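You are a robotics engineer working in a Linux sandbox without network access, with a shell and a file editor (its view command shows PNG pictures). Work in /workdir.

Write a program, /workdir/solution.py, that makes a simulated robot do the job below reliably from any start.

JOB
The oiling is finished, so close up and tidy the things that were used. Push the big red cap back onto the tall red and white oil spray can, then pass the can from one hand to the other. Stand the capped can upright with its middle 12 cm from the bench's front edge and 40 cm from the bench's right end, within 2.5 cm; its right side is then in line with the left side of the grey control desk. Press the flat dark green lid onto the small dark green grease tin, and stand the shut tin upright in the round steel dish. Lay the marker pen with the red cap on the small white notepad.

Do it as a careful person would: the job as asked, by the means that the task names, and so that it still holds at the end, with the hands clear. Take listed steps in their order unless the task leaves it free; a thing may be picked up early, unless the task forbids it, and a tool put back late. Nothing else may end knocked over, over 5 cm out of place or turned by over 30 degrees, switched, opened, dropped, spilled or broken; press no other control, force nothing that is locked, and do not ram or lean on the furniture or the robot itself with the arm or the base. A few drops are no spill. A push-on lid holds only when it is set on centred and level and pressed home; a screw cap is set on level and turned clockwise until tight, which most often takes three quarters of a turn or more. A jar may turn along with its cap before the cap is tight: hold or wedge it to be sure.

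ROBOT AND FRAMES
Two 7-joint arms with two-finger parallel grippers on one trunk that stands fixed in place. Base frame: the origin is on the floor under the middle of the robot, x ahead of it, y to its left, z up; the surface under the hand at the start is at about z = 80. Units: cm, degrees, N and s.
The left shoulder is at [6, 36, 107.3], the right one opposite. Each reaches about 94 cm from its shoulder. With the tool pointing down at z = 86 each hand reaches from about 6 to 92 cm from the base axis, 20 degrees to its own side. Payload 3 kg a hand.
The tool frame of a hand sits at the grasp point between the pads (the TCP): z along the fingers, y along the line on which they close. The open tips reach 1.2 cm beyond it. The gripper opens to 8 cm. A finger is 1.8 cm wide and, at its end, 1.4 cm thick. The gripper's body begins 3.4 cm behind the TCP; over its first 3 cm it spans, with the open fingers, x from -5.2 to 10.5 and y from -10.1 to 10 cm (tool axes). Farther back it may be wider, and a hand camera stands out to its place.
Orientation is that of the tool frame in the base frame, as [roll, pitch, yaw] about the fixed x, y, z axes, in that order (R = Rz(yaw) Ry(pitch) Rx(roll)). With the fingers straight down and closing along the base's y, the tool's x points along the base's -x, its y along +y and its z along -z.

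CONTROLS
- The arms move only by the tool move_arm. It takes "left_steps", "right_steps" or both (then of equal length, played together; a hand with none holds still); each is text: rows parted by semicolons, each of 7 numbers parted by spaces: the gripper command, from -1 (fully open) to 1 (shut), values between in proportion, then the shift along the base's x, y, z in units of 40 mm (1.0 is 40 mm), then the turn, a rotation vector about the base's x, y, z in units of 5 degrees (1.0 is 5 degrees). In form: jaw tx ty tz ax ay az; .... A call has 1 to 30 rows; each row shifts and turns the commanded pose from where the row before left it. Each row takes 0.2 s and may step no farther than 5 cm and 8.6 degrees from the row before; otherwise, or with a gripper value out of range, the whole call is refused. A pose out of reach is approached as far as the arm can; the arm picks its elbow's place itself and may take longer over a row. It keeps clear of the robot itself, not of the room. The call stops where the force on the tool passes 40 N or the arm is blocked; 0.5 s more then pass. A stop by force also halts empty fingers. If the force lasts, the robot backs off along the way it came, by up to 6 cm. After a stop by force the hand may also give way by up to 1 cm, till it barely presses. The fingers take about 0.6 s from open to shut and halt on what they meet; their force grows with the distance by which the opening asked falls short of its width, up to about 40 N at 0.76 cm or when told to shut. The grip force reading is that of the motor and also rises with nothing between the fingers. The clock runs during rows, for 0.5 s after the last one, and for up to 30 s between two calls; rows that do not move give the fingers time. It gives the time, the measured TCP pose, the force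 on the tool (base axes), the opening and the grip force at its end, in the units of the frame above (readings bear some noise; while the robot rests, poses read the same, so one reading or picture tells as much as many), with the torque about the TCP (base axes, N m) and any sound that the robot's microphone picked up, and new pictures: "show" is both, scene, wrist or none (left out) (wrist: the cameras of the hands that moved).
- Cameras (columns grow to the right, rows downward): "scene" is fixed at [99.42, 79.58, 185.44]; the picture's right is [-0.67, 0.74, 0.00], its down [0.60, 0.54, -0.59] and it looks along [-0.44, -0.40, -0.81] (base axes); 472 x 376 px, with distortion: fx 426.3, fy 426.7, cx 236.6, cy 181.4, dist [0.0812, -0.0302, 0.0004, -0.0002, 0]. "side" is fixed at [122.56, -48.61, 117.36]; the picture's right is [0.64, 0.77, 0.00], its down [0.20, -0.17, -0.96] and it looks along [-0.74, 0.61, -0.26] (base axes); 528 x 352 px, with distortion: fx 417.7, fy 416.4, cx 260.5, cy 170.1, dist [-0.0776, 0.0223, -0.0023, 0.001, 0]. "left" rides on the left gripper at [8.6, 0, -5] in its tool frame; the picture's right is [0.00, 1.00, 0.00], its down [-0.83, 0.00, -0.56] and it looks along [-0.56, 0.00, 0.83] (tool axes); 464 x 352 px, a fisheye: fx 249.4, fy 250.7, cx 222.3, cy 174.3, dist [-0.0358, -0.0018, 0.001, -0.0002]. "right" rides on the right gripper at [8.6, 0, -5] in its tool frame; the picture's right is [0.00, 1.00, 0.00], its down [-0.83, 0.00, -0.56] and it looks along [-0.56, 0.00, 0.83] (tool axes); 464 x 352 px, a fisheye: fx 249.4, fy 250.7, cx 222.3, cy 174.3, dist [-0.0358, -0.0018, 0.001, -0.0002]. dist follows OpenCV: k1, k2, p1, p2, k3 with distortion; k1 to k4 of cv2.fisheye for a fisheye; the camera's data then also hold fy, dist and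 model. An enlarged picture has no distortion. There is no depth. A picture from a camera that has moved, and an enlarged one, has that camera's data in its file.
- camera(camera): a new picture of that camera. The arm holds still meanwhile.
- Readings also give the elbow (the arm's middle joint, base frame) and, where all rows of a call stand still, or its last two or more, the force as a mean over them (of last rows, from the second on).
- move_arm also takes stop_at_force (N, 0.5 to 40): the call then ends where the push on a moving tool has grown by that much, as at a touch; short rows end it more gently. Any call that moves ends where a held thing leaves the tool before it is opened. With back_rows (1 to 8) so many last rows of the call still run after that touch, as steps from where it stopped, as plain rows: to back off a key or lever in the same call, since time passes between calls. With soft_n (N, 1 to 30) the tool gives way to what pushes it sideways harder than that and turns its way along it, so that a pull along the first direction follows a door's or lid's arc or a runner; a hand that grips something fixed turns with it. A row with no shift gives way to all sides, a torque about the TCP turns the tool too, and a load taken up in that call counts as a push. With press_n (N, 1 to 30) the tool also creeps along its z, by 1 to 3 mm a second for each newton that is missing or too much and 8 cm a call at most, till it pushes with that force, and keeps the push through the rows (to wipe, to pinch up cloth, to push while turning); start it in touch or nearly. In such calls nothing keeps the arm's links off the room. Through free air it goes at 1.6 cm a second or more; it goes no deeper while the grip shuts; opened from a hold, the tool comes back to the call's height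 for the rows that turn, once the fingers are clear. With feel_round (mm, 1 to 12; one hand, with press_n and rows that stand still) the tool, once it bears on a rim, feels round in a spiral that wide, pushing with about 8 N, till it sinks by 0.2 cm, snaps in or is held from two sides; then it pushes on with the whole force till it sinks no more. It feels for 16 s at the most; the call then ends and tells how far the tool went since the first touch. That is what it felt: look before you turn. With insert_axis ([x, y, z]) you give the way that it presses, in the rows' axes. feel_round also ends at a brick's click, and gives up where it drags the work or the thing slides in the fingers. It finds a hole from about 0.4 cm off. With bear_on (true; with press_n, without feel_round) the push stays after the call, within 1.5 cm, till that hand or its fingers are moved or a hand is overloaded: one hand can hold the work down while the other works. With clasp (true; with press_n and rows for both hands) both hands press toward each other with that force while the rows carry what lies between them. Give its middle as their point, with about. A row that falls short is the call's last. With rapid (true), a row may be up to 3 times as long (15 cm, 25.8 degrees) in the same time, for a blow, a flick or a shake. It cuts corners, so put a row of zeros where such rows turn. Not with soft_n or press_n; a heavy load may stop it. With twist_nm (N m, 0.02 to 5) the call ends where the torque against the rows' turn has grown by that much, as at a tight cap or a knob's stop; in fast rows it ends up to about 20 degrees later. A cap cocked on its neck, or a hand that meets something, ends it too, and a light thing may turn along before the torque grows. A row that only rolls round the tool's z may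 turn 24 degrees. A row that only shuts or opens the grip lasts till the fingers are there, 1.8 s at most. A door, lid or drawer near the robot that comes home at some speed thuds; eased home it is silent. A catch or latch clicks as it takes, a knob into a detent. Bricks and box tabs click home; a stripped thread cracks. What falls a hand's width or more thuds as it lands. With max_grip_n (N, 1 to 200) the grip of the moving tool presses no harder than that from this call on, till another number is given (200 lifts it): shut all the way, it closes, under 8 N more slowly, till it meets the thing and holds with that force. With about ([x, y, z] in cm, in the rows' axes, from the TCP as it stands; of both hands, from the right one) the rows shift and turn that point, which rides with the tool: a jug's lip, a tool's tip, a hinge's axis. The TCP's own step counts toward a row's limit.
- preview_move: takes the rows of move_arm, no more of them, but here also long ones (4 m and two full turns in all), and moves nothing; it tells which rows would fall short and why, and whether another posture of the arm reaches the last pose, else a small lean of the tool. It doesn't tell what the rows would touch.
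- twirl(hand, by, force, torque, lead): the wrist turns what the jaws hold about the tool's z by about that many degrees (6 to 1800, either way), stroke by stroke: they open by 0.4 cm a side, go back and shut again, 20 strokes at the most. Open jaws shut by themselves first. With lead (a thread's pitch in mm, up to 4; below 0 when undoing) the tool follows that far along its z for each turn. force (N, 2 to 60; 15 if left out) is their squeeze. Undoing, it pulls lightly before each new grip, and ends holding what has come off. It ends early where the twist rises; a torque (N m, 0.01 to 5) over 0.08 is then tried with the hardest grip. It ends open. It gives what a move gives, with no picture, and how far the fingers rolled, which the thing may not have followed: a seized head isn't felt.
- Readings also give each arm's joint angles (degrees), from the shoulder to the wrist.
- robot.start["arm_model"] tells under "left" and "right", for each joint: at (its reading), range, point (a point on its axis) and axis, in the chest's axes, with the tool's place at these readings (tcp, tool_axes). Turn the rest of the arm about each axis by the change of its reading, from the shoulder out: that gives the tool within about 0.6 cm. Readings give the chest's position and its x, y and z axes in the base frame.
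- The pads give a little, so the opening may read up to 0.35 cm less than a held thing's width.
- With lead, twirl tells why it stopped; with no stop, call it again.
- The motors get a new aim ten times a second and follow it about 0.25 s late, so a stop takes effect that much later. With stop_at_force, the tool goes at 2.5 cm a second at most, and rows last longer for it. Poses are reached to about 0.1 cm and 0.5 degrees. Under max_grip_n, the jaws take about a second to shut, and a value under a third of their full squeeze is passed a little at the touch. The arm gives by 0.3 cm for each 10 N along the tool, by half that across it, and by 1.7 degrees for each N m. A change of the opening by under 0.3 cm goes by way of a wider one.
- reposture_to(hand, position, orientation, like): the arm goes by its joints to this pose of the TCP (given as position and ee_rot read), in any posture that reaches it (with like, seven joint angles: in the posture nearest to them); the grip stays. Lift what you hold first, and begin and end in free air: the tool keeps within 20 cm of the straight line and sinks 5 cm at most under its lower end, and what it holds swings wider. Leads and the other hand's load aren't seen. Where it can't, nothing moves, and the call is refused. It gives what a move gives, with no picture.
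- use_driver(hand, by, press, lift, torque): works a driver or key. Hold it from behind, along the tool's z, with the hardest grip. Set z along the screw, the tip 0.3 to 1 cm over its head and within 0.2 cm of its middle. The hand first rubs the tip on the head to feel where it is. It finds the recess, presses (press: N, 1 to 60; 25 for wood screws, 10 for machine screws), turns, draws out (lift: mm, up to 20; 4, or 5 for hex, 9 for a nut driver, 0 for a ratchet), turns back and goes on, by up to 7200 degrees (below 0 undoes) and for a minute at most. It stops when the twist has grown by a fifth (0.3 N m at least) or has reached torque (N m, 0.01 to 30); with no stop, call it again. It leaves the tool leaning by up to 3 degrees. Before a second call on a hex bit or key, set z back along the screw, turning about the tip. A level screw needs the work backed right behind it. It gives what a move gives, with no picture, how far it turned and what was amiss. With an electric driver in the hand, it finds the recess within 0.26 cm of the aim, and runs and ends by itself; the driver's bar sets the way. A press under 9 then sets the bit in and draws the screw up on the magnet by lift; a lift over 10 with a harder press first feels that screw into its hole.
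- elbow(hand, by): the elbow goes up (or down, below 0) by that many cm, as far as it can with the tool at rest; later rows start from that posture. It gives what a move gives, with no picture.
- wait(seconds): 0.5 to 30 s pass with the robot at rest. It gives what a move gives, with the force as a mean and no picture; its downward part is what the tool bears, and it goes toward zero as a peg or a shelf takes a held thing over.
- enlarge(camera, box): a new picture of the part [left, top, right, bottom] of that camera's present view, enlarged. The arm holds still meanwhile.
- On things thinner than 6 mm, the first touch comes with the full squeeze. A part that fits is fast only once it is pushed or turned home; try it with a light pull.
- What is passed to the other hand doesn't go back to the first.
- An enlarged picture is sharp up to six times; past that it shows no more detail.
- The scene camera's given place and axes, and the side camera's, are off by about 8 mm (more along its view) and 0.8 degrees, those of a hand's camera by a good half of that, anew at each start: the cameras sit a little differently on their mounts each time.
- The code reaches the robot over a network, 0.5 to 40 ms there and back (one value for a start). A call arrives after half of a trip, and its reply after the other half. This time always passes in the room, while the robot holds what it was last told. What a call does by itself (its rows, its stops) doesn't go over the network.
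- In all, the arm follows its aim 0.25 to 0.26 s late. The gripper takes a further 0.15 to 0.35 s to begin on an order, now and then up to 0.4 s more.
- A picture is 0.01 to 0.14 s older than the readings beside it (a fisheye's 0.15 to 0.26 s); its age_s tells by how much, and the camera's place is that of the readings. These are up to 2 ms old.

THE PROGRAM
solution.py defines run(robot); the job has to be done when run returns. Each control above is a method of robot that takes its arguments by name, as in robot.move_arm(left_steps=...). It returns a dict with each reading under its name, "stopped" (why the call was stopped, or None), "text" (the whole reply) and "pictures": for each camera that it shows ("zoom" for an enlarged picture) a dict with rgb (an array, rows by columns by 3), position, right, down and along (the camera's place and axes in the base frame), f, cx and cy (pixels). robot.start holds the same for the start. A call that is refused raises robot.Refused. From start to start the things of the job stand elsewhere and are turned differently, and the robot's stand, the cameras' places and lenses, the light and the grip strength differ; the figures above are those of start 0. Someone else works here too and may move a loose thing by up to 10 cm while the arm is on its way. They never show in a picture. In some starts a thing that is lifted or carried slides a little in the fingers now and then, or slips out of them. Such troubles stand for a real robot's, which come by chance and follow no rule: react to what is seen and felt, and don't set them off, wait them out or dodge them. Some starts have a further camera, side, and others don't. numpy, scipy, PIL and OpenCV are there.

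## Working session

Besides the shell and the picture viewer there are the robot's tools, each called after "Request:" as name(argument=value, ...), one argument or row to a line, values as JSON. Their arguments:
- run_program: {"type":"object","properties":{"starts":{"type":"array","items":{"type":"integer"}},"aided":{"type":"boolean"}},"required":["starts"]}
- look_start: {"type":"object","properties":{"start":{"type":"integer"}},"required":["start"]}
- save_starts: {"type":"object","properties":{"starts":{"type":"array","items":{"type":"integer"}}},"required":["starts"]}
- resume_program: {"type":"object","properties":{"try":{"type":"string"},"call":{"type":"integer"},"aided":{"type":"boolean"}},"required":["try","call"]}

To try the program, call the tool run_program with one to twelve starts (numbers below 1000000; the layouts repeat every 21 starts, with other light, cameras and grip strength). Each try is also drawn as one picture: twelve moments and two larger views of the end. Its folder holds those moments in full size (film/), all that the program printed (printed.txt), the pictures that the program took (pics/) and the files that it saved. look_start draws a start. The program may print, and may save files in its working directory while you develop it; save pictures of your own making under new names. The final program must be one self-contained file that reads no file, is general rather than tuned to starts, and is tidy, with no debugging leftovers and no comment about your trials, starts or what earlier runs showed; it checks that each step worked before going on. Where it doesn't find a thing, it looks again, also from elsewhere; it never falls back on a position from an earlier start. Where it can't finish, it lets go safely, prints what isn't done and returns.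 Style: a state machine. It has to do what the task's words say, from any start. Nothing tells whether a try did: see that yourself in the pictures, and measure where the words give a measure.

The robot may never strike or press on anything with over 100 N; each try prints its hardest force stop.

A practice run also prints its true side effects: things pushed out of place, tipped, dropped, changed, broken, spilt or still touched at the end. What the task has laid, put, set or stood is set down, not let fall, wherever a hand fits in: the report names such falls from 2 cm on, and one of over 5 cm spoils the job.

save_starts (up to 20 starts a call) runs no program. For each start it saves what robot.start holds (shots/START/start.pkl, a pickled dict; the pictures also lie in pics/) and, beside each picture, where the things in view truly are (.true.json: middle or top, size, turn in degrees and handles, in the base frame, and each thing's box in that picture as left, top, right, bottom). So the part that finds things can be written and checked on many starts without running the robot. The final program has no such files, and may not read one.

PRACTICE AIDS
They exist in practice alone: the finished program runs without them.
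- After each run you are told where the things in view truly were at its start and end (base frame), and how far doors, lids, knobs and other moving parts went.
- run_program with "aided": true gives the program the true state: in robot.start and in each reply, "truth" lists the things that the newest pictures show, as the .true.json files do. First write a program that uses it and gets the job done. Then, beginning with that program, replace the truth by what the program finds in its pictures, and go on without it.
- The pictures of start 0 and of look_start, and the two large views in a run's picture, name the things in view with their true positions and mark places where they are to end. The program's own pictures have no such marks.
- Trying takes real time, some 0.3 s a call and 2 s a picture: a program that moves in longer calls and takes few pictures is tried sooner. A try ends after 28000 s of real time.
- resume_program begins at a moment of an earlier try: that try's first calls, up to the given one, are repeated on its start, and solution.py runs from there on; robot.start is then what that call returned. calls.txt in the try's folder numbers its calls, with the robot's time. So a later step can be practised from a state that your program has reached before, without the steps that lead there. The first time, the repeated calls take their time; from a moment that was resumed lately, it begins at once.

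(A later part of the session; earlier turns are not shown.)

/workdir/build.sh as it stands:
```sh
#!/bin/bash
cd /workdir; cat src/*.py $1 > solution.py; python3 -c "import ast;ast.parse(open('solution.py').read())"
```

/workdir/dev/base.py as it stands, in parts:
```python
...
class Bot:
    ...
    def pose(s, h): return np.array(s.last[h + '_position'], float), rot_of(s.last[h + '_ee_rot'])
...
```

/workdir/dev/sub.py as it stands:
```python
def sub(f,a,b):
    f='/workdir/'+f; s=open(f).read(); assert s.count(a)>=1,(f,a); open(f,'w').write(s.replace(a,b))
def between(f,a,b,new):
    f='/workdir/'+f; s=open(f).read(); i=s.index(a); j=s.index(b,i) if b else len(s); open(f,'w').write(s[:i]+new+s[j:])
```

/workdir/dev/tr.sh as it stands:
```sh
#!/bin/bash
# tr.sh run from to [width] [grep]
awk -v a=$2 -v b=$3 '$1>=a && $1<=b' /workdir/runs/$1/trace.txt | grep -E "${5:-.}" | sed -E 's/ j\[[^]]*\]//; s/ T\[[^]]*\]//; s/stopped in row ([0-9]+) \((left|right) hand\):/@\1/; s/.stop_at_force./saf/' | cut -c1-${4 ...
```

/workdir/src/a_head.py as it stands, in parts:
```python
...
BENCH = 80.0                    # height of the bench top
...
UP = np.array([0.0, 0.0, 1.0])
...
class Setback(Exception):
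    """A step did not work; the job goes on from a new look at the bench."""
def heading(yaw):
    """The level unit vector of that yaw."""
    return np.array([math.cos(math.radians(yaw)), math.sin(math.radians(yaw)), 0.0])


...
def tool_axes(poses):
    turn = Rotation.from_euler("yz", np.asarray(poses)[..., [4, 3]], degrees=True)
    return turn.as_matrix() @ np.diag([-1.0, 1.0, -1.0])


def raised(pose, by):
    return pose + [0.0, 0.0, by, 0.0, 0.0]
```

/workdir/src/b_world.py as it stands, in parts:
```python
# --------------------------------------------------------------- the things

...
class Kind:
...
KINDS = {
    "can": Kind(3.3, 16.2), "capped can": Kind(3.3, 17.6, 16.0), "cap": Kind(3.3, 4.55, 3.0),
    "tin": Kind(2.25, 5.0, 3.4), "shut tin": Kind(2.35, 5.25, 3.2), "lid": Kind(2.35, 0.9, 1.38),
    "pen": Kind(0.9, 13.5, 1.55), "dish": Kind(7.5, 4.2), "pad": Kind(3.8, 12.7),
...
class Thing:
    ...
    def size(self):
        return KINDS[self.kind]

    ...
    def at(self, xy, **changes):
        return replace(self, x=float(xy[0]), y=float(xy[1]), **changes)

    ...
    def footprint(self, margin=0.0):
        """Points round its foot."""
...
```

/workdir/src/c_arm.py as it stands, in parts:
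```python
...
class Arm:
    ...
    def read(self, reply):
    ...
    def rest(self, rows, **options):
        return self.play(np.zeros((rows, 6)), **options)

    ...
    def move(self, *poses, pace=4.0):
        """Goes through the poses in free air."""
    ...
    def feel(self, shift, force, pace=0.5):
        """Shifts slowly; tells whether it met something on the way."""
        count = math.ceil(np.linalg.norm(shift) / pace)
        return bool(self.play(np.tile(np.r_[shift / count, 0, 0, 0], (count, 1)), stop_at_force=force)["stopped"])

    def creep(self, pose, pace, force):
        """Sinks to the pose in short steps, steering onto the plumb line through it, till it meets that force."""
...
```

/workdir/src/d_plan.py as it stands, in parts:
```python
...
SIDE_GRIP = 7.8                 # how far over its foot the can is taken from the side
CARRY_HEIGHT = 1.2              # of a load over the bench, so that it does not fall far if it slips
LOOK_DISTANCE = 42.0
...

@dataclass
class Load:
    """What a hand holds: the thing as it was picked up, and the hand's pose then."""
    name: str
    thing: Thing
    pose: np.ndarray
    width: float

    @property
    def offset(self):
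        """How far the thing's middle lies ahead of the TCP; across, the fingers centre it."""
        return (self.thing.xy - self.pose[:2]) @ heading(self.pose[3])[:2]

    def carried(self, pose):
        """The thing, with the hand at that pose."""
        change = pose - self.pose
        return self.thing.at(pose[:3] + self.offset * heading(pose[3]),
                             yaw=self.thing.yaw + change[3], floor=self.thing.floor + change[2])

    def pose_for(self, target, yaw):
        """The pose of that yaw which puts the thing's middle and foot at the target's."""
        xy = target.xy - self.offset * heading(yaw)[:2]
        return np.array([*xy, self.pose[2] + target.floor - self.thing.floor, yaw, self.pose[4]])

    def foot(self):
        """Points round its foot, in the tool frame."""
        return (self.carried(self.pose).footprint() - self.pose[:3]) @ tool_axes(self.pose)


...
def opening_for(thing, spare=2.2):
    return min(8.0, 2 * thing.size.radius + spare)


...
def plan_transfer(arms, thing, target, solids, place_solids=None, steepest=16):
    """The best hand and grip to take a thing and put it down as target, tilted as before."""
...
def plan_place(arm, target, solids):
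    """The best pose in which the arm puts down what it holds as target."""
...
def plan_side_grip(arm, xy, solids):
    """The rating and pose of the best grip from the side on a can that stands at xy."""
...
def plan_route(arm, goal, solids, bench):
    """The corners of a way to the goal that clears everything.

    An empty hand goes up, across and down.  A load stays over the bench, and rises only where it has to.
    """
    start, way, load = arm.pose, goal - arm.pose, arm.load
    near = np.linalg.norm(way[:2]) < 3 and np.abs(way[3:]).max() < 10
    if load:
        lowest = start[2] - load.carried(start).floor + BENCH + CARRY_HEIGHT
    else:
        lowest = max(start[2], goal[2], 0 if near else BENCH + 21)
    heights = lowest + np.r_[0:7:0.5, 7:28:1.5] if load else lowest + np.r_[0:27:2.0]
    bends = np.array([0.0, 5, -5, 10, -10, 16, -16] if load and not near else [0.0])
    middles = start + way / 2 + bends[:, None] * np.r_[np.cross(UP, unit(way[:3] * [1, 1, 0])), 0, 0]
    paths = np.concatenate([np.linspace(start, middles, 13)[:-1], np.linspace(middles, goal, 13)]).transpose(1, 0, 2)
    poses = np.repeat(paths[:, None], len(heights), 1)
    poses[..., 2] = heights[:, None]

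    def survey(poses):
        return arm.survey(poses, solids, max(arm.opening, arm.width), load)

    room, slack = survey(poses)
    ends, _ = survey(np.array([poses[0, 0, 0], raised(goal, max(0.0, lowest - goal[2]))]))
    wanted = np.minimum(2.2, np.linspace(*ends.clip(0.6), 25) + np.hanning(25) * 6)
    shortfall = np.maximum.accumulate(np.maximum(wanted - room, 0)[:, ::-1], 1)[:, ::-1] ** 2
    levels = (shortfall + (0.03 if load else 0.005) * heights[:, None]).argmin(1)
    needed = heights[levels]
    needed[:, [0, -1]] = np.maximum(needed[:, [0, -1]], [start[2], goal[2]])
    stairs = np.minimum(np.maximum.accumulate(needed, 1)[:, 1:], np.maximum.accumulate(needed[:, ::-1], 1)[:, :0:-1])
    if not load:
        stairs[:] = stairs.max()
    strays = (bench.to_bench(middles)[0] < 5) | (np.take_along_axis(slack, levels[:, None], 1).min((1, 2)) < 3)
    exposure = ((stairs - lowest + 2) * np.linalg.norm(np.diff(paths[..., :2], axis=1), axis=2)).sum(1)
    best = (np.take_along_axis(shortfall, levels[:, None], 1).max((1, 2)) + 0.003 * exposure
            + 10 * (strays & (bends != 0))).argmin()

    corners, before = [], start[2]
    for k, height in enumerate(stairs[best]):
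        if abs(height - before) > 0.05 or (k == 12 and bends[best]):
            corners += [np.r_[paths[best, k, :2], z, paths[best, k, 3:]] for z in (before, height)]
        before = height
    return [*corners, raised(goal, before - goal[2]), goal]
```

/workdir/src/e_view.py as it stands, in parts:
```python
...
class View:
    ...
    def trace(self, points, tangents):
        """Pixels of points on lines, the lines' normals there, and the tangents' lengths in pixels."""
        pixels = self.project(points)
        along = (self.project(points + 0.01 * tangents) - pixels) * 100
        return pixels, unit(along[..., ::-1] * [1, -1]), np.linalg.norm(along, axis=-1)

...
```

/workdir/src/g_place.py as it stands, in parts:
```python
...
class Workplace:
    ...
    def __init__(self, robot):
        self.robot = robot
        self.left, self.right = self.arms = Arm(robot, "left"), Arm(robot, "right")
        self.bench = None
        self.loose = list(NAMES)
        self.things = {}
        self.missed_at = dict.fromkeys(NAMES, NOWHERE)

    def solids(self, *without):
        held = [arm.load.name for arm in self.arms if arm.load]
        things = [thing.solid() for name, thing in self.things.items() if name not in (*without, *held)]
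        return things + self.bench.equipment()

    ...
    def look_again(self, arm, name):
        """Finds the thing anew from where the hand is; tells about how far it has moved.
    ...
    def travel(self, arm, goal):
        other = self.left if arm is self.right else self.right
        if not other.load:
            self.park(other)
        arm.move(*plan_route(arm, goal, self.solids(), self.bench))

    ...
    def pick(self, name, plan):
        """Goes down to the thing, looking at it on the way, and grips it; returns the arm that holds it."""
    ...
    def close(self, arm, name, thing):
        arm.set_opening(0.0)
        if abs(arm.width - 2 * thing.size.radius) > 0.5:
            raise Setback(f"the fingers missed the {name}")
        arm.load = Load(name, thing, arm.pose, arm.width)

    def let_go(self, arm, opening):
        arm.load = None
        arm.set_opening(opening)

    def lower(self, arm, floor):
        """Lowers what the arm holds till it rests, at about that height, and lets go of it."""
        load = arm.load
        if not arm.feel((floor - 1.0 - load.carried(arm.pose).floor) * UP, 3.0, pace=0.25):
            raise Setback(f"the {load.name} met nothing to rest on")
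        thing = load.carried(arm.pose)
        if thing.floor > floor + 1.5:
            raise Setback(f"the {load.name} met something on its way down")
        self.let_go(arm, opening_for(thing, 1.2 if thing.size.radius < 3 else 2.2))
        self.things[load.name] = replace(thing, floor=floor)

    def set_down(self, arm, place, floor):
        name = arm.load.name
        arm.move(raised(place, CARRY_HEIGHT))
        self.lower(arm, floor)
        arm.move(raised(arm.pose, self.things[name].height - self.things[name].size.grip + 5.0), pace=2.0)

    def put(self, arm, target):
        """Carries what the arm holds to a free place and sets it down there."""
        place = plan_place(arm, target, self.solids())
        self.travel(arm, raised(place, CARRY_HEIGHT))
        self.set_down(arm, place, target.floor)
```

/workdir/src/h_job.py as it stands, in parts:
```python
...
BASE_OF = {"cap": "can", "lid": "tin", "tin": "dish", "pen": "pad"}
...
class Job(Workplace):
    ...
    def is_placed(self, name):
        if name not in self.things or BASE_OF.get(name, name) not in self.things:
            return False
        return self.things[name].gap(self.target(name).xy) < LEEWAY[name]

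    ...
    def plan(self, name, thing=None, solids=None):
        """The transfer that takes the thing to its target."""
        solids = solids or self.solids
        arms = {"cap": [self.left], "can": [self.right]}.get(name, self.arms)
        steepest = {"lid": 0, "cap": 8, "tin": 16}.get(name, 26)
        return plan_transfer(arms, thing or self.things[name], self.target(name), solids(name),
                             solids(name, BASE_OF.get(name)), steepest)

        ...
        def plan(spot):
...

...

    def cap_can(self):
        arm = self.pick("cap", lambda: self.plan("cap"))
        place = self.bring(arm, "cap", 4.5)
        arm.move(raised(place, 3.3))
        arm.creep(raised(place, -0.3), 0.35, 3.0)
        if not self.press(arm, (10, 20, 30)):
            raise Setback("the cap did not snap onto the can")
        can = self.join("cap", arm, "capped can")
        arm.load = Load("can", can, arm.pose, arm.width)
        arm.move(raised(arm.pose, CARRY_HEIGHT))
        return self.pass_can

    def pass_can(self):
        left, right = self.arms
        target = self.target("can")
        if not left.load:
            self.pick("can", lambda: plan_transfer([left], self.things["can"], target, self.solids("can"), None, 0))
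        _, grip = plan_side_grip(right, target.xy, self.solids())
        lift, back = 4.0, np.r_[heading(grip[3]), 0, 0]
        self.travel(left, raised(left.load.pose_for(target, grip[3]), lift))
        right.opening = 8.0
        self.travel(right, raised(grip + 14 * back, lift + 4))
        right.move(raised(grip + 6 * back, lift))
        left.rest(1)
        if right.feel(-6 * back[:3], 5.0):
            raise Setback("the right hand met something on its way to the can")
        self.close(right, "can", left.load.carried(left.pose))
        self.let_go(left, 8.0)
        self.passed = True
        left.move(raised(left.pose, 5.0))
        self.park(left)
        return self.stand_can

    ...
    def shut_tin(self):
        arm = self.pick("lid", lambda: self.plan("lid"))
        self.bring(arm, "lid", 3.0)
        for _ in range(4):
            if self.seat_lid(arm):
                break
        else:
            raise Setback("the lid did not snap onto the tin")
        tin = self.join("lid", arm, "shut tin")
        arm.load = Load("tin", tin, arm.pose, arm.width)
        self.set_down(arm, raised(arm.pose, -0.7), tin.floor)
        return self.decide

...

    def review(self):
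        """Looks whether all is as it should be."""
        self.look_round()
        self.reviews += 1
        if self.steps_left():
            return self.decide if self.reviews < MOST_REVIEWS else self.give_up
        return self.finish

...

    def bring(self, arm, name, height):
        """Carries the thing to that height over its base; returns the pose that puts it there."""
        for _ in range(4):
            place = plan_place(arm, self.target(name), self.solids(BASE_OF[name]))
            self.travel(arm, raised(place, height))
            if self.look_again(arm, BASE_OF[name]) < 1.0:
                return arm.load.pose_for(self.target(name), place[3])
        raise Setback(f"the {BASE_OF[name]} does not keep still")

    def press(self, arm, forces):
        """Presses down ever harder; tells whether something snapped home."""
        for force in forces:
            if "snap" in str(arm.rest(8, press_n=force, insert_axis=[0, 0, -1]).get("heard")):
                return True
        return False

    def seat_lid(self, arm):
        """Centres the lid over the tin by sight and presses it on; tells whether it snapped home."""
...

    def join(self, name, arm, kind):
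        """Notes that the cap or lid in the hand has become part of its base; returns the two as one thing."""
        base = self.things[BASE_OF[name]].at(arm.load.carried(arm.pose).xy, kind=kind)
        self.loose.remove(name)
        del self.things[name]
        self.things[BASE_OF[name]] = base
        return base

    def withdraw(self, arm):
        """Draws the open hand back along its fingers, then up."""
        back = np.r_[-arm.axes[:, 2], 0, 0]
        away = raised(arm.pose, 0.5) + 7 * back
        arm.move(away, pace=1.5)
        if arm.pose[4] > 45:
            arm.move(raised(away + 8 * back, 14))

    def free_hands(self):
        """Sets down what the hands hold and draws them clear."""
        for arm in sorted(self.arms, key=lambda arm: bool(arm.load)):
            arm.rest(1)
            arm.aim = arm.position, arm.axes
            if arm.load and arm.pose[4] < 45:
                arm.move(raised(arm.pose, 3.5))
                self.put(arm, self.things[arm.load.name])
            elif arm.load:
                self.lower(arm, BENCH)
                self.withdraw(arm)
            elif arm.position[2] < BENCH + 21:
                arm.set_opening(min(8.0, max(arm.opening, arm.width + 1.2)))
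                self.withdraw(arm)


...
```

View /workdir/runs/014_start3/film.png

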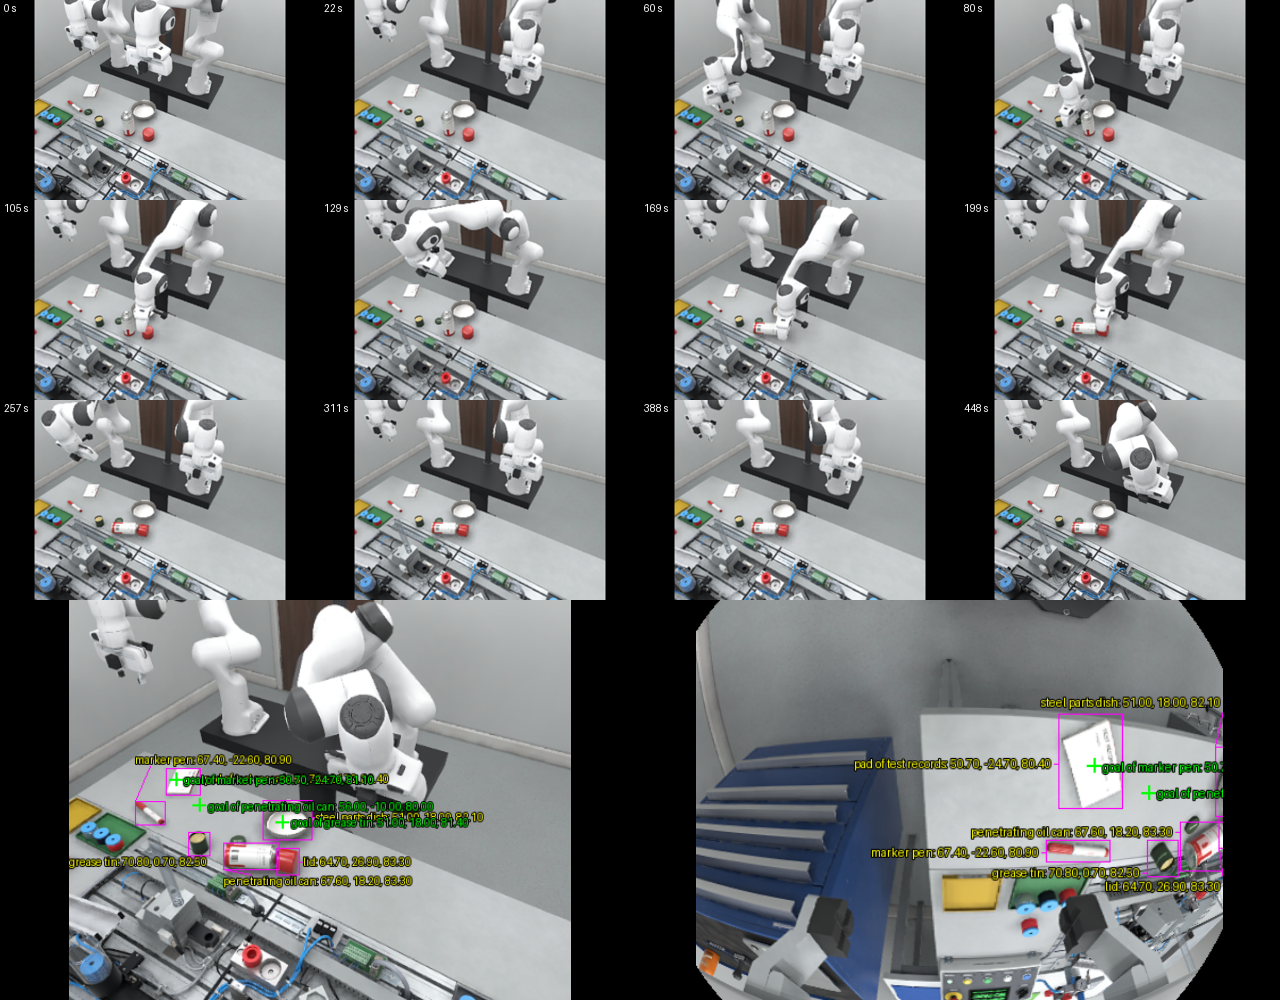

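```bash
cd /workdir && grep -h "pass_can l n1" runs/01[14]*/trace.txt | grep -o "F\[[^]]*\]" | tr '\n' ' '; cat > /tmp/e.py <<'EOF'
import sys; sys.path.insert(0,'dev')
from sub import *
between('src/d_plan.py','    def foot(self):','@dataclass\nclass Transfer','''    @property
    def play(self):
        """How far it could slide down in the fingers and still be held."""
        return self.thing.floor + self.thing.height - self.pose[2] + 1.2

    def foot(self):
        """Points round its foot, slid down as far as it can, in the tool frame."""
        return (self.carried(self.pose).footprint() - self.play * UP - self.pose[:3]) @ tool_axes(self.pose)

    def height_over(self, level):
        """The height of the TCP at which it clears that level, even if it slides."""
        return level + self.thing.height - 1.2 + 2.4


''')
sub('src/d_plan.py','return level + self.thing.height - 1.2 + 2.4','return level + self.thing.height + 1.2')
sub('src/d_plan.py','lowest = start[2] - load.carried(start).floor + BENCH + CARRY_HEIGHT','lowest = load.height_over(BENCH + CARRY_HEIGHT)')
sub('src/d_plan.py','CARRY_HEIGHT = 1.2              # of a load over the bench, so that it does not fall far if it slips','CARRY_HEIGHT = 0.6              # a load goes low, so that it does not fall far if it slips')
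sub('src/a_head.py','''# --------------------------------------------------------------- the things''','''def at_height(pose, z):
    return raised(pose, z - pose[2])


# --------------------------------------------------------------- the things''')
sub('src/d_plan.py','raised(goal, max(0.0, lowest - goal[2]))','at_height(goal, max(lowest, goal[2]))')
sub('src/d_plan.py','[np.r_[paths[best, k, :2], z, paths[best, k, 3:]] for z in (before, height)]','[at_height(paths[best, k], before), at_height(paths[best, k], height)]')
sub('src/d_plan.py','raised(goal, before - goal[2])','at_height(goal, before)')
sub('src/b_world.py','Kind(3.3, 17.6, 16.0), "cap": Kind(3.3, 4.55, 3.0)','Kind(3.3, 17.6, 15.2), "cap": Kind(3.3, 4.55, 2.1)')
sub('src/b_world.py','"tin": Kind(2.25, 5.0, 3.4), "shut tin": Kind(2.35, 5.25, 3.2)','"tin": Kind(2.25, 5.0, 2.6), "shut tin": Kind(2.35, 5.25, 2.7)')
between('src/g_place.py','    def lower(self, arm, floor):',None,'''    def lower(self, arm, floor):
        """Lowers what the arm holds till it rests, at about that height, and lets go of it."""
        load = arm.load
        if not arm.feel((floor - 1.0 - load.carried(arm.pose).floor) * UP, 3.0, pace=0.25):
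            raise Setback(f"the {load.name} met nothing to rest on")
        thing = load.carried(arm.pose)
        if thing.floor > floor + load.play + 0.5:
            raise Setback(f"the {load.name} met something on its way down")
        self.let_go(arm, opening_for(thing, 1.2 if thing.size.radius < 3 else 2.2))
        self.things[load.name] = replace(thing, floor=floor)
        self.set_by_hand.add(load.name)

    def rise(self, arm, name):
        """Takes the open hand up and off the thing."""
        thing = self.things[name]
        arm.move(at_height(arm.pose, thing.floor + thing.height + 5.0), pace=2.0)

    def set_down(self, arm, floor):
        name = arm.load.name
        self.lower(arm, floor)
        self.rise(arm, name)

    def put(self, arm, target):
        """Carries what the arm holds to a free place and sets it down there."""
        place = plan_place(arm, target, self.solids())
        self.travel(arm, at_height(place, arm.load.height_over(target.floor + CARRY_HEIGHT)))
        self.set_down(arm, target.floor)


''')
sub('src/g_place.py','''        arm.load = Load(name, thing, arm.pose, arm.width)
''','''        arm.load = Load(name, thing, arm.pose, arm.width)
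        self.set_by_hand.discard(name)
''')
sub('src/g_place.py','''        self.things = {}
''','''        self.things = {}
        self.set_by_hand = set()
''')
sub('src/h_job.py','''        if name not in self.things or BASE_OF.get(name, name) not in self.things:
            return False
        return self.things[name].gap''','''        return name in self.set_by_hand and self.things[name].gap''')
between('src/h_job.py','    def cap_can(self):','        right.opening = 8.0','''    def cap_can(self):
        arm = self.pick("cap", lambda: self.plan("cap"))
        place = self.bring(arm, "cap")
        arm.move(raised(place, arm.load.play + 2.0))
        arm.creep(raised(place, -0.3), 0.35, 3.0)
        if not self.press(arm, (10, 20, 30)):
            raise Setback("the cap did not snap onto the can")
        can = self.join("cap", arm, "capped can")
        arm.move(at_height(arm.pose, place[2]), pace=1.0)
        self.close(arm, "can", can)
        return self.pass_can

    def pass_can(self):
        left, right = self.arms
        target = self.target("can")
        if not left.load:
            self.pick("can", lambda: plan_transfer([left], self.things["can"], target, self.solids("can"), None, 0))
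        _, grip = plan_side_grip(right, target.xy, self.solids())
        lift, back = left.load.play + CARRY_HEIGHT, np.r_[heading(grip[3]), 0, 0]
        self.travel(left, raised(left.load.pose_for(target, grip[3]), lift))
''')
sub('src/h_job.py','''        left.rest(1)
''','''        left.rest(4)
        if left.force[2] > -1.5:
            raise Setback("the can does not hang from its cap")
''')
between('src/h_job.py','        self.bring(arm, "lid", 3.0)','    def review(self):','''        self.bring(arm, "lid")
        if not any(self.seat_lid(arm) for _ in range(4)):
            raise Setback("the lid did not snap onto the tin")
        self.join("lid", arm, "shut tin")
        self.rise(arm, "tin")
        return self.decide

    def stow_tin(self):
        return self.put_away("tin")

    def lay_pen(self):
        return self.put_away("pen")

''')
between('src/h_job.py','    def bring(self, arm, name, height):','    def press(','''    def bring(self, arm, name):
        """Carries the thing to just over its base; returns the pose that puts it there."""
        for _ in range(4):
            base = self.things[BASE_OF[name]]
            place = plan_place(arm, self.target(name), self.solids(BASE_OF[name]))
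            self.travel(arm, at_height(place, arm.load.height_over(base.floor + base.height + 1.2)))
            if self.look_again(arm, BASE_OF[name]) < 1.0:
                return arm.load.pose_for(self.target(name), place[3])
        raise Setback(f"the {BASE_OF[name]} does not keep still")

    def put_away(self, name):
        arm = self.pick(name, lambda: self.plan(name))
        arm.move(at_height(self.bring(arm, name), arm.pose[2]))
        self.set_down(arm, self.target(name).floor)
        return self.decide

''')
between('src/h_job.py','    def join(self','    def withdraw(','''    def join(self, name, arm, kind):
        """Lets go of the cap or lid that has become part of its base; returns the two as one thing."""
        base = self.things[BASE_OF[name]].at(arm.load.carried(arm.pose).xy, kind=kind)
        self.let_go(arm, opening_for(base, 1.4))
        self.loose.remove(name)
        del self.things[name]
        self.things[BASE_OF[name]] = base
        return base

''')
sub('src/h_job.py','arm.move(raised(arm.pose, 3.5))\n','arm.move(raised(arm.pose, min(5.0, arm.load.play + 1.5)))\n')
EOF
python3 /tmp/e.py && ./build.sh dev/hook.py
```

```text
F[0.24, 0.14, -2.68] F[0.11, -0.12, -2.73] F[-0.45, 0.14, -2.79] F[-0.18, 0.07, -3.08] F[-0.2, 0.09, -2.79] F[0.14, 0.07, -2.88] F[-0.02, 0.3, -2.82] F[0.05, 0.17, -3.35] F[-0.11, 0.1, -2.94] F[0.2, -0.27, -2.97] F[0.02, -0.04, -2.83] F[0.15, 0.06, -3.04] F[-0.02, -0.08, -3.21] F[0.14, -0.31, -3.07] Traceback (most recent call last):
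  File "/tmp/e.py", line 21, in <module>
    sub('src/a_head.py','''# --------------------------------------------------------------- the things''','''def at_height(pose, z):
    ~~~^^^^^^^^^^^^^^^^^^^^^^^^^^^^^^^^^^^^^^^^^^^^^^^^^^^^^^^^^^^^^^^^^^^^^^^^^^^^^^^^^^^^^^^^^^^^^^^^^^^^^^^^^^^^^^^^^^^^^^^^^^^^^^
        return raised(pose, z - pose[2])
        ^^^^^^^^^^^^^^^^^^^^^^^^^^^^^^^^
    
    
    
    
    # --------------------------------------------------------------- the things''')
    ^^^^^^^^^^^^^^^^^^^^^^^^^^^^^^^^^^^^^^^^^^^^^^^^^^^^^^^^^^^^^^^^^^^^^^^^^^^^^^^^
  File "/workdir/dev/sub.py", line 2, in sub
    f='/workdir/'+f; s=open(f).read(); assert s.count(a)>=1,(f,a); open(f,'w').write(s.replace(a,b))
                                              ^^^^^^^^^^^^^
AssertionError: ('/workdir/src/a_head.py', '# --------------------------------------------------------------- the things')
```

Request:
run_program(
  starts=[3,7,8,2,18,19],
  aided=true,
)

```text
start 3: the program ran to its end; ended at 415 s after 241 calls; force stops 0; side effects: none; picture: runs/015_start3/film.png
truly, at the start (base frame, cm): penetrating oil can middle [67.3, 18.7, 88.1], turned -61.0 degrees; front of the bench top [58.2, 30.0, 80.0], turned -90.0 degrees; grease tin middle [70.8, 0.7, 82.5], turned -21.0 degrees; parts dish top [51.0, 18.0, 81.4], turned 102.0 degrees; marker pen middle [67.4, -22.6, 80.9], turned -101.0 degrees; pad of test records middle [50.7, -24.7, 80.4], turned 28.0 degrees; grease tin lid middle [67.0, -12.0, 80.5], turned -90.0 degrees; lid middle [65.0, 30.0, 82.3], turned -90.0 degrees; steel parts dish middle [51.0, 18.0, 82.1], turned 102.0 degrees; tray of finished cylinders middle [79.2, -25.5, 80.6], turned -90.0 degrees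; end cap middle [81.5, -25.6, 82.9], turned -50.0 degrees; end cap middle [81.7, -20.6, 82.9], turned -90.0 degrees; end cap middle [81.7, -30.6, 82.9], turned -10.0 degrees; finished cylinder middle [81.5, -25.6, 81.5], turned -50.0 degrees; finished cylinder middle [81.7, -20.6, 81.5], turned -90.0 degrees
truly, at the end (base frame, cm): penetrating oil can middle [55.8, -10.1, 88.1], turned -121.0 degrees; front of the bench top [58.2, 30.0, 80.0], turned -90.0 degrees; grease tin middle [51.0, 18.0, 83.9], turned -26.0 degrees; parts dish top [51.0, 18.0, 81.4], turned 102.0 degrees; marker pen middle [50.4, -24.9, 81.8], turned -152.0 degrees; pad of test records middle [50.8, -24.7, 80.4], turned 28.0 degrees; grease tin lid middle [51.0, 18.0, 86.2], turned -117.0 degrees; lid middle [55.8, -10.1, 95.3], turned -90.0 degrees; steel parts dish middle [51.0, 18.0, 82.1], turned 102.0 degrees
truly, parts that move: spring feeder slide slides from 0 (shut) to 66 (open) mm: 0 at the start, 0 to 0 on the way, 0 at the end; upper coils slides from 0 (shut) to 8 (open) mm: 0 at the start, 0 to 0 on the way, 0 at the end
shut_tin: the tin is not seen where it was
   at call 113
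lay_pen: the pen slipped out of the right hand
   at call 192
The job is done.

start 7: the program ran to its end; ended at 306 s after 166 calls; force stops 0; side effects: none; picture: runs/015_start7/film.png
truly, at the start (base frame, cm): penetrating oil can middle [76.0, 20.3, 88.1], turned -167.0 degrees; front of the bench top [63.2, 35.0, 80.0], turned -90.0 degrees; grease tin middle [75.8, 3.9, 82.5], turned -118.0 degrees; parts dish top [59.1, 14.4, 81.4], turned 123.0 degrees; marker pen middle [73.5, -20.4, 80.9], turned 80.0 degrees; pad of test records middle [56.1, -20.3, 80.4], turned 30.0 degrees; lid middle [70.0, 35.0, 82.3], turned -90.0 degrees; steel parts dish middle [59.1, 14.4, 82.1], turned 123.0 degrees; grease tin lid middle [72.0, -7.0, 80.5], turned -90.0 degrees
truly, at the end (base frame, cm): penetrating oil can middle [61.4, -4.9, 88.1], turned 118.0 degrees; front of the bench top [63.2, 35.0, 80.0], turned -90.0 degrees; grease tin middle [59.0, 14.4, 83.9], turned -132.0 degrees; parts dish top [59.1, 14.4, 81.4], turned 123.0 degrees; marker pen middle [56.2, -20.3, 81.7], turned 30.0 degrees; pad of test records middle [56.1, -20.3, 80.4], turned 30.0 degrees; grease tin lid middle [59.0, 14.4, 86.2], turned -2.0 degrees
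truly, parts that move: spring feeder slide slides from 0 (shut) to 66 (open) mm: 0 at the start, 0 to 0 on the way, 0 at the end
The job is done.

start 8: the program ran to its end; ended at 326 s after 175 calls; force stops 0; side effects: none; picture: runs/015_start8/film.png
truly, at the start (base frame, cm): penetrating oil can middle [70.3, 19.4, 88.1], turned -54.0 degrees; front of the bench top [58.2, 35.0, 80.0], turned -90.0 degrees; grease tin middle [68.8, 2.7, 82.5], turned -113.0 degrees; parts dish top [52.4, 14.9, 81.4], turned 108.0 degrees; marker pen middle [64.8, -19.0, 80.9], turned 155.0 degrees; pad of test records middle [49.4, -19.8, 80.4], turned -170.0 degrees; grease tin lid middle [67.0, -7.0, 80.5], turned -90.0 degrees; lid middle [65.0, 35.0, 82.3], turned -90.0 degrees; end cap middle [81.7, -15.6, 82.9], turned -90.0 degrees; end cap middle [81.5, -20.6, 82.9], turned -50.0 degrees; tray of finished cylinders middle [79.2, -20.5, 80.6], turned -90.0 degrees; finished cylinder middle [81.7, -15.6, 81.5], turned -90.0 degrees; end cap middle [81.7, -25.6, 82.9], turned -10.0 degrees; finished cylinder middle [81.5, -20.6, 81.5], turned -50.0 degrees; steel parts dish middle [52.4, 14.9, 82.1], turned 108.0 degrees; finished cylinder middle [81.7, -25.6, 81.5], turned -10.0 degrees
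truly, at the end (base frame, cm): penetrating oil can middle [55.7, -4.7, 88.1], turned -149.0 degrees; front of the bench top [58.2, 35.0, 80.0], turned -90.0 degrees; grease tin middle [52.6, 14.8, 83.9], turned -112.0 degrees; parts dish top [52.4, 14.9, 81.4], turned 108.0 degrees; marker pen middle [49.2, -19.6, 81.7], turned -170.0 degrees; pad of test records middle [49.4, -19.8, 80.4], turned -170.0 degrees; grease tin lid middle [52.6, 14.8, 86.2], turned -149.0 degrees; steel parts dish middle [52.4, 14.9, 82.1], turned 108.0 degrees
truly, parts that move: upper coils slides from 0 (shut) to 8 (open) mm: 0 at the start, 0 to 0 on the way, 0 at the end; spring feeder slide slides from 0 (shut) to 66 (open) mm: 0 at the start, 0 to 0 on the way, 0 at the end
The job is done.

start 2: the program ran to its end; ended at 356 s after 198 calls; force stops 0; side effects: none; picture: runs/015_start2/film.png
truly, at the start (base frame, cm): penetrating oil can middle [74.3, 24.3, 88.1], turned -111.0 degrees; front of the bench top [63.2, 40.0, 80.0], turned -90.0 degrees; grease tin middle [73.7, 5.7, 82.5], turned -139.0 degrees; parts dish top [60.8, 14.9, 81.4], turned -178.0 degrees; marker pen middle [73.0, -16.0, 80.9], turned -90.0 degrees; pad of test records middle [64.1, -16.6, 80.4], turned -111.0 degrees; grease tin lid middle [72.0, -2.0, 80.5], turned -90.0 degrees; end cap middle [86.5, -15.6, 82.9], turned -50.0 degrees; end cap middle [86.7, -10.6, 82.9], turned -90.0 degrees; end cap middle [86.7, -20.6, 82.9], turned -10.0 degrees; tray of finished cylinders middle [84.2, -15.5, 80.6], turned -90.0 degrees; finished cylinder middle [86.5, -15.6, 81.5], turned -50.0 degrees; finished cylinder middle [86.7, -10.6, 81.5], turned -90.0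 degrees; finished cylinder middle [86.7, -20.6, 81.5], turned -10.0 degrees; lid middle [70.0, 40.0, 82.3], turned -90.0 degrees; reject tray middle [84.2, -32.0, 80.6], turned -90.0 degrees
truly, at the end (base frame, cm): penetrating oil can middle [61.0, 0.0, 88.1], turned 158.0 degrees; front of the bench top [63.2, 40.0, 80.0], turned -90.0 degrees; grease tin middle [60.9, 14.8, 83.9], turned 161.0 degrees; parts dish top [60.8, 14.9, 81.4], turned -178.0 degrees; marker pen middle [63.9, -16.6, 81.7], turned -111.0 degrees; pad of test records middle [64.1, -16.6, 80.4], turned -111.0 degrees; grease tin lid middle [60.9, 14.8, 86.2], turned 154.0 degrees
truly, parts that move: spring feeder slide slides from 0 (shut) to 66 (open) mm: 0 at the start, 0 to 0 on the way, 0 at the end
cap_can: the cap slipped out of the left hand
   at call 51
The job is done.

start 18: the program ran to its end; ended at 326 s after 164 calls; force stops 0; side effects: none; picture: runs/015_start18/film.png
truly, at the start (base frame, cm): penetrating oil can middle [80.9, 28.7, 88.1], turned 111.0 degrees; front of the bench top [68.2, 40.0, 80.0], turned -90.0 degrees; grease tin middle [79.1, 9.6, 82.5], turned 180.0 degrees; parts dish top [60.0, 21.5, 81.4], turned 99.0 degrees; marker pen middle [76.8, -16.1, 80.9], turned -129.0 degrees; pad of test records middle [66.2, -15.0, 80.4], turned -90.0 degrees; steel parts dish middle [60.0, 21.5, 82.1], turned 99.0 degrees; grease tin lid middle [77.0, -2.0, 80.5], turned -90.0 degrees; lid middle [75.0, 40.0, 82.3], turned -90.0 degrees; end cap middle [91.5, -15.6, 82.9], turned -50.0 degrees; end cap middle [91.7, -10.7, 82.9], turned -90.0 degrees; tray of finished cylinders middle [89.2, -15.5, 80.6], turned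 -90.0 degrees; end cap middle [91.7, -20.7, 82.9], turned -10.0 degrees
truly, at the end (base frame, cm): penetrating oil can middle [66.2, 0.2, 88.1], turned 11.0 degrees; front of the bench top [68.2, 40.0, 80.0], turned -90.0 degrees; grease tin middle [60.1, 21.5, 83.9], turned 180.0 degrees; parts dish top [60.0, 21.5, 81.4], turned 99.0 degrees; marker pen middle [65.9, -15.2, 81.7], turned -91.0 degrees; pad of test records middle [66.2, -15.0, 80.4], turned -90.0 degrees; grease tin lid middle [60.1, 21.5, 86.2], turned 180.0 degrees; steel parts dish middle [60.0, 21.5, 82.1], turned 99.0 degrees
truly, parts that move: spring feeder slide slides from 0 (shut) to 66 (open) mm: 0 at the start, 0 to 0 on the way, 0 at the end; upper coils slides from 0 (shut) to 8 (open) mm: 0 at the start, 0 to 0 on the way, 0 at the end
The job is done.

start 19: the program ran to its end; ended at 323 s after 169 calls; force stops 0; side effects: none; picture: runs/015_start19/film.png
truly, at the start (base frame, cm): penetrating oil can middle [71.0, 19.7, 88.1], turned -75.0 degrees; front of the bench top [58.2, 30.0, 80.0], turned -90.0 degrees; grease tin middle [54.1, -0.1, 82.5], turned 68.0 degrees; parts dish top [52.4, 28.8, 81.4], turned 1.0 degrees; marker pen middle [64.1, -25.7, 80.9], turned 71.0 degrees; pad of test records middle [51.1, -23.7, 80.4], turned 36.0 degrees; grease tin lid middle [67.0, -12.0, 80.5], turned -90.0 degrees; end cap middle [81.7, -20.7, 82.9], turned -90.0 degrees; end cap middle [81.5, -25.6, 82.9], turned -50.0 degrees; finished cylinder middle [81.7, -20.7, 81.5], turned -90.0 degrees; end cap middle [81.7, -30.7, 82.9], turned -10.0 degrees; tray of finished cylinders middle [79.2, -25.5, 80.6], turned -90.0 degrees;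 finished cylinder middle [81.5, -25.6, 81.5], turned -50.0 degrees; finished cylinder middle [81.7, -30.7, 81.5], turned -10.0 degrees; lid middle [65.0, 30.0, 82.3], turned -90.0 degrees; steel parts dish middle [52.4, 28.8, 82.1], turned 1.0 degrees
truly, at the end (base frame, cm): penetrating oil can middle [56.0, -9.7, 88.1], turned -145.0 degrees; front of the bench top [58.2, 30.0, 80.0], turned -90.0 degrees; grease tin middle [52.5, 28.7, 83.9], turned 113.0 degrees; parts dish top [52.4, 28.8, 81.4], turned 1.0 degrees; marker pen middle [51.2, -23.9, 81.7], turned 36.0 degrees; pad of test records middle [51.1, -23.7, 80.4], turned 36.0 degrees; grease tin lid middle [52.5, 28.7, 86.2], turned -104.0 degrees; steel parts dish middle [52.4, 28.8, 82.1], turned 1.0 degrees; lid middle [56.0, -9.7, 95.3], turned 5.0 degrees
truly, parts that move: spring feeder slide slides from 0 (shut) to 66 (open) mm: 0 at the start, 0 to 0 on the way, 0 at the end
The job is done.
```

```bash
cd /workdir && python3 - <<'EOF'
s=open('/tmp/e.py').read()
i=s.index("sub('src/a_head.py'"); j=s.index("sub('src/d_plan.py','raised(goal, max")
new="import sys; sys.path.insert(0,'dev')\nfrom sub import *\nsub('src/a_head.py','    return pose + [0.0, 0.0, by, 0.0, 0.0]\\n','    return pose + [0.0, 0.0, by, 0.0, 0.0]\\n\\n\\ndef at_height(pose, z):\\n    return raised(pose, z - pose[2])\\n')\n"+s[j:]
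open('/tmp/e2.py','w').write(new)
EOF
python3 /tmp/e2.py && ./build.sh dev/hook.py && echo built; dev/tr.sh 015_start3 100 128 200; dev/tr.sh 015_start3 188 193 250;  dev/tr.sh 015_start2 49 52 250; python3 dev/rp.py 015_start3:113:tin
```

```text
built
100 t185.8 shut_tin/seat_lid l n1  -> [70.71, 0.69, 87.52] [-179.8, -0.4, -180.0] w4.59 F[0.15, 0.21, -0.18]  
101 pic left shut_tin/seat_lid held err [ 0.06  0.01 -0.38] tilt 0 true off [0. 0.]
101   offset [0.39 0.03]
102 t186.8 shut_tin/seat_lid/creep l n2  -> [70.71, 0.69, 87.53] [-179.8, -0.4, -180.0] w4.59 F[-0.06, -0.28, -0.28]  
103 t187.5 shut_tin/seat_lid/creep l n1  -> [71.06, 0.68, 87.44] [-179.8, -0.4, -180.0] w4.59 F[-0.1, 0.2, -0.4]  
104 t188.2 shut_tin/seat_lid/creep l n1  -> [71.03, 0.66, 87.21] [-179.8, -0.3, -180.0] w4.59 F[0.2, -0.3, 0.4]  
105 t188.9 shut_tin/seat_lid/creep l n1  -> [71.13, 0.73, 86.98] [-179.8, -0.4, 180.0] w4.59 F[0.6, -0.5, 0.1]  
106 t189.6 shut_tin/seat_lid/creep l n1  -> [71.03, 0.66, 86.87] [-179.8, -0.3, -180.0] w4.59 F[0.2, 0.2, 0.0]  
107 t190.3 shut_tin/seat_lid/creep l n1  -> [71.09, 0.75, 86.83] [-179.8, -0.3, -180.0] w4.59 F[-1.0, -1.3, 3.1]  
108 t192.5 shut_tin/seat_lid/press l n8 {'press_n': 6} -> [71.15, 0.74, 86.75] [-179.8, -0.2, -180.0] w4.59 F[-0.27, -0.72, 5.19]  
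109 t194.6 shut_tin/seat_lid/press l n8 {'press_n': 12} -> [71.21, 0.75, 86.51] [-179.8, 0.1, -179.9] w4.59 F[-0.33, 0.56, 10.02]  
110 t195.5 shut_tin/seat_lid/move l n2  -> [70.93, 0.65, 88.21] [179.8, -0.4, -179.9] w4.59 F[-0.5, -0.3, -0.3]  
111 t196.2 shut_tin/seat_lid/move l n1  -> [71.14, 0.78, 89.2] [179.9, -0.4, -179.9] w4.59 F[0.6, 0.7, -1.4]  
112 t197.0 shut_tin/seat_lid/look_again l n1  -> [71.12, 0.78, 89.17] [179.8, -0.4, -179.9] w4.59 F[-0.4, -0.14, -0.68]  
113 pic left shut_tin/seat_lid/look_again held err [-0.05  0.02 -0.74] tilt 15 true off [-0.5  0. ]
113   seen tin [ 0.11 -0.09] missing ['tin']
114 t197.8 recover/recover/free_hands r n1  -> [42.07, -46.08, 110.02] [180.0, -0.1, 179.6] w8.01 F[-0.13, 0.03, -0.03]  
115 t198.6 recover/recover/free_hands l n1  -> [71.12, 0.77, 89.19] [179.8, -0.4, -179.9] w4.59 F[0.31, 0.09, 0.09]  
116 t199.5 recover/recover/free_hands/move l n2  -> [71.06, 0.91, 92.63] [-179.9, -0.8, -179.9] w4.59 F[0.2, -0.8, -0.2]  
116   route lid 0.8s (71 1 h10.8) (71 1 h10.8) (71 1 h6.7) (68 3 h6.7) (68 3 h6.2) (66 4 h6.2) (66 4 h5.7) (66 4 h5.7) (66 4 h2.2) (65 5 h2.2) (65 5 h1.7) (64 6 h1.7) (64 6 h1.2)
117 t206.2 recover/recover/free_hands/put/travel/move l n27  -> [63.57, 6.22, 83.05] [-179.7, -0.4, 149.9] w4.59 F[0.0, -0.5, 0.1]  
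118 t206.9 recover/recover/free_hands/put/set_down/move l n1  -> [63.57, 6.22, 83.06] [-179.7, -0.4, 150.0] w4.59 F[-0.22, -0.04, 0.03]  
119 t208.3 recover/free_hands/put/set_down/lower/feel l n9 {saf: 3.0} -> [63.53, 6.25, 82.33] [-179.7, -0.4, 150.0] w4.59 F[0.6, 0.2, -0.9] @4 touch 
120 t209.7 free_hands/put/set_down/lower/let_go/set_opening l n1  -> [63.58, 6.21, 82.33] [-179.7, -0.4, 150.0] w5.88 F[0.07, -0.14, 0.02]  
121 t210.8 recover/recover/free_hands/put/set_down/move l n3  -> [63.85, 6.24, 86.88] [-180.0, -0.6, 149.9] w5.88 F[0.5, 1.3, -0.7]  
122 t215.6 survey/look_round/travel/park/move l n21  -> [42.08, 46.18, 109.96] [-179.9, 0.2, 179.7] w7.98 F[0.0, 0.5, -0.7]  
123 t218.1 survey/look_round/travel/move r n9  -> [57.52, -35.64, 113.37] [-179.8, -25.9, -180.0] w8.01 F[-1.0, 1.0, 1.2]  
124 t218.8 survey/look_round r n1  -> [57.59, -35.77, 113.27] [-179.9, -26.0, -180.0] w8.01 F[0.01, 0.1, 0.23]  
125 pic right survey/look_round
126 t220.7 survey/look_round/travel/move r n6  -> [57.2, -11.77, 113.33] [-179.7, -26.0, 179.9] w8.01 F[-0.4, -0.4, 0.0]  
127 t221.4 survey/look_round r n1  -> [57.23, -11.78, 113.33] [-179.9, -26.0, -180.0] w8.01 F[-0.16, 0.17, -0.15]  
128 pic right survey/look_round
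188 pic right lay_pen/pick/look_again
188   seen pen [0.17 0.  ] missing []
189 t316.1 lay_pen/pick/settle r n1  -> [67.57, -22.64, 83.92] [179.8, 7.9, -100.8] w4.00 F[-0.8, 0.0, -0.2]  
190 t318.3 lay_pen/pick/feel r n8 {saf: 5.0} -> [67.6, -22.68, 81.53] [179.8, 7.9, -100.8] w4.00 F[0.2, -1.1, 0.5]  
191 t319.4 lay_pen/pick/close/set_opening r n1  -> [67.6, -22.68, 81.53] [179.8, 7.9, -101.3] w1.60 F[-0.04, 0.18, -0.07]  
191   route pen 1.1s (68 -23 h0.0) (68 -23 h0.0) (68 -23 h1.2) (65 -23 h1.2) (65 -23 h1.7) (61 -24 h1.7) (61 -24 h2.2) (60 -24 h2.2) (60 -24 h2.7) (51 -25 h2.7) (51 -25 h2.8) (51 -25 h2.8) (51 -25 h2.8)
192 t323.1 lay_pen/bring/travel/move r n25  -> [63.09, -23.2, 83.37] [-180.0, 8.0, -114.0] w0.02 F[-0.7, 0.6, 0.8] @11 the held thing left the tool 
193 t323.8 recover/recover/free_hands l n1  -> [42.13, 45.86, 109.99] [-179.8, 0.0, 179.9] w7.96 F[-0.14, 0.09, -0.2]  
49 t103.3 cap_can/pick/feel l n11 {saf: 5.0} -> [69.97, 39.87, 83.04] [-179.8, 0.0, 165.0] w8.03 F[-0.4, 0.3, 0.7]  
50 t104.9 cap_can/pick/close/set_opening l n1  -> [69.97, 39.85, 83.05] [-179.8, 0.1, 165.0] w6.45 F[-0.13, -0.16, -0.04]  
50   route cap 1.1s (70 40 h0.0) (70 40 h0.0) (70 40 h1.2) (68 37 h1.2) (68 37 h2.2) (68 36 h2.2) (68 36 h2.7) (67 35 h2.7) (67 35 h3.2) (63 29 h3.2) (63 29 h3.2) (65 28 h3.2) (65 28 h11.2) (66 28 h11.2) (66 28 h12.7) (68 27 h12.7) (68 27 h17.2) (74 
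51 t111.8 cap_can/bring/travel/move l n30  -> [64.66, 28.33, 87.77] [180.0, 0.0, 165.1] w0.04 F[0.0, 0.5, 1.1] @27 the held thing left the tool 
52 t112.5 recover/recover/free_hands l n1  -> [64.61, 28.26, 87.77] [180.0, 0.0, 165.0] w0.04 F[0.17, -0.21, 0.31]  
015_start3:113:tin [(array([71.56,  1.04]), 0, 0.15)] known [70.71  0.71] colour [0.17] edge [0.61 0.16 0.69] [70.6, 0.8, 85.0]
```

View /workdir/dev/a.png

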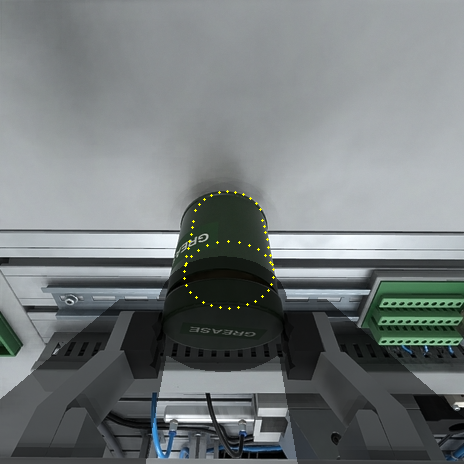

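```bash
cd /workdir && python3 - <<'EOF'
import glob,re
for f in sorted(glob.glob('runs/01[45]_*/trace.txt')):
    L=open(f).read().split('\n'); out=''
    for i,l in enumerate(L):
        if 'pic' in l and l.split()[3].endswith('seat_lid'):
            z0=float(re.search(r'-> \[[^,]*, [^,]*, ([^\]]*)\]',L[i-1]).group(1)); out+='\n   '+l[l.index('held'):]+' '+L[i+1].split('offset')[1]+' :'
            h=float(l.split('[')[1].split(']')[0].split()[2])
            base=86.38
        if 'seat_lid/creep' in l and 'creep' not in L[i+1] or 'seat_lid/press' in l:
            z=float(re.search(r'-> \[[^,]*, [^,]*, ([^\]]*)\]',l).group(1)); F=re.search(r' F\[([^\]]*)\]',l).group(1).split(', ')
            out+=' %.2f/%.0fN%s'%(z-z0+1.0,float(F[2]),' SNAP' if 'snap' in l else '')
    print(f[5:17],out.strip())
EOF
```

```text
014_start16/ held err [0.   0.02 0.05] tilt 0 true off [-0.3 -0.1]  [-0.32 -0.04] : -0.18/2N -0.19/6N -0.85/9N SNAP
014_start17/ held err [-0.03  0.01 -0.04] tilt 1 true off [ 0.1 -0.1]  [ 0.08 -0.08] : -0.44/3N -0.45/5N -0.58/11N SNAP
014_start2/t held err [-0.03 -0.02 -0.03] tilt 0 true off [0.1 0.1]  [0.12 0.07] : -0.19/5N -0.72/4N -0.84/11N SNAP
014_start3/t 
014_start7/t 
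014_start8/t held err [-0.02 -0.   -0.02] tilt 0 true off [-0.1  0.1]  [-0.07  0.07] : -0.59/4N -0.62/5N -0.71/11N SNAP
015_start18/ held err [ 0.07 -0.04 -0.03] tilt 1 true off [-0.2 -0.2]  [-0.16 -0.21] : -0.08/4N -0.62/4N -0.75/11N SNAP
015_start19/ held err [ 0.03 -0.07  0.07] tilt 0 true off [ 0.1 -0.1]  [ 0.11 -0.15] : -0.44/4N -0.42/6N -0.55/11N SNAP
015_start2/t held err [ 0.01 -0.01 -0.02] tilt 0 true off [0.2 0. ]  [ 0.21 -0.02] : -0.70/3N -0.71/5N -0.83/11N SNAP
015_start3/t held err [ 0.06  0.01 -0.38] tilt 0 true off [0. 0.]  [0.39 0.03] : 0.31/3N 0.23/5N -0.01/10N
   held err [-0.03  0.02  0.04] tilt 0 true off [ 0.  -0.1]  [-0.04 -0.  ] : -0.11/4N -0.67/4N -0.79/11N SNAP
015_start7/t held err [-0.09  0.    0.01] tilt 0 true off [0.1 0.3]  [0.03 0.25] : -0.72/4N -0.72/6N -0.82/11N SNAP
015_start8/t held err [-0.12  0.01 -0.03] tilt 1 true off [ 0.  -0.1]  [-0.01 -0.11] : 0.08/4N 0.06/6N -0.60/9N SNAP
```

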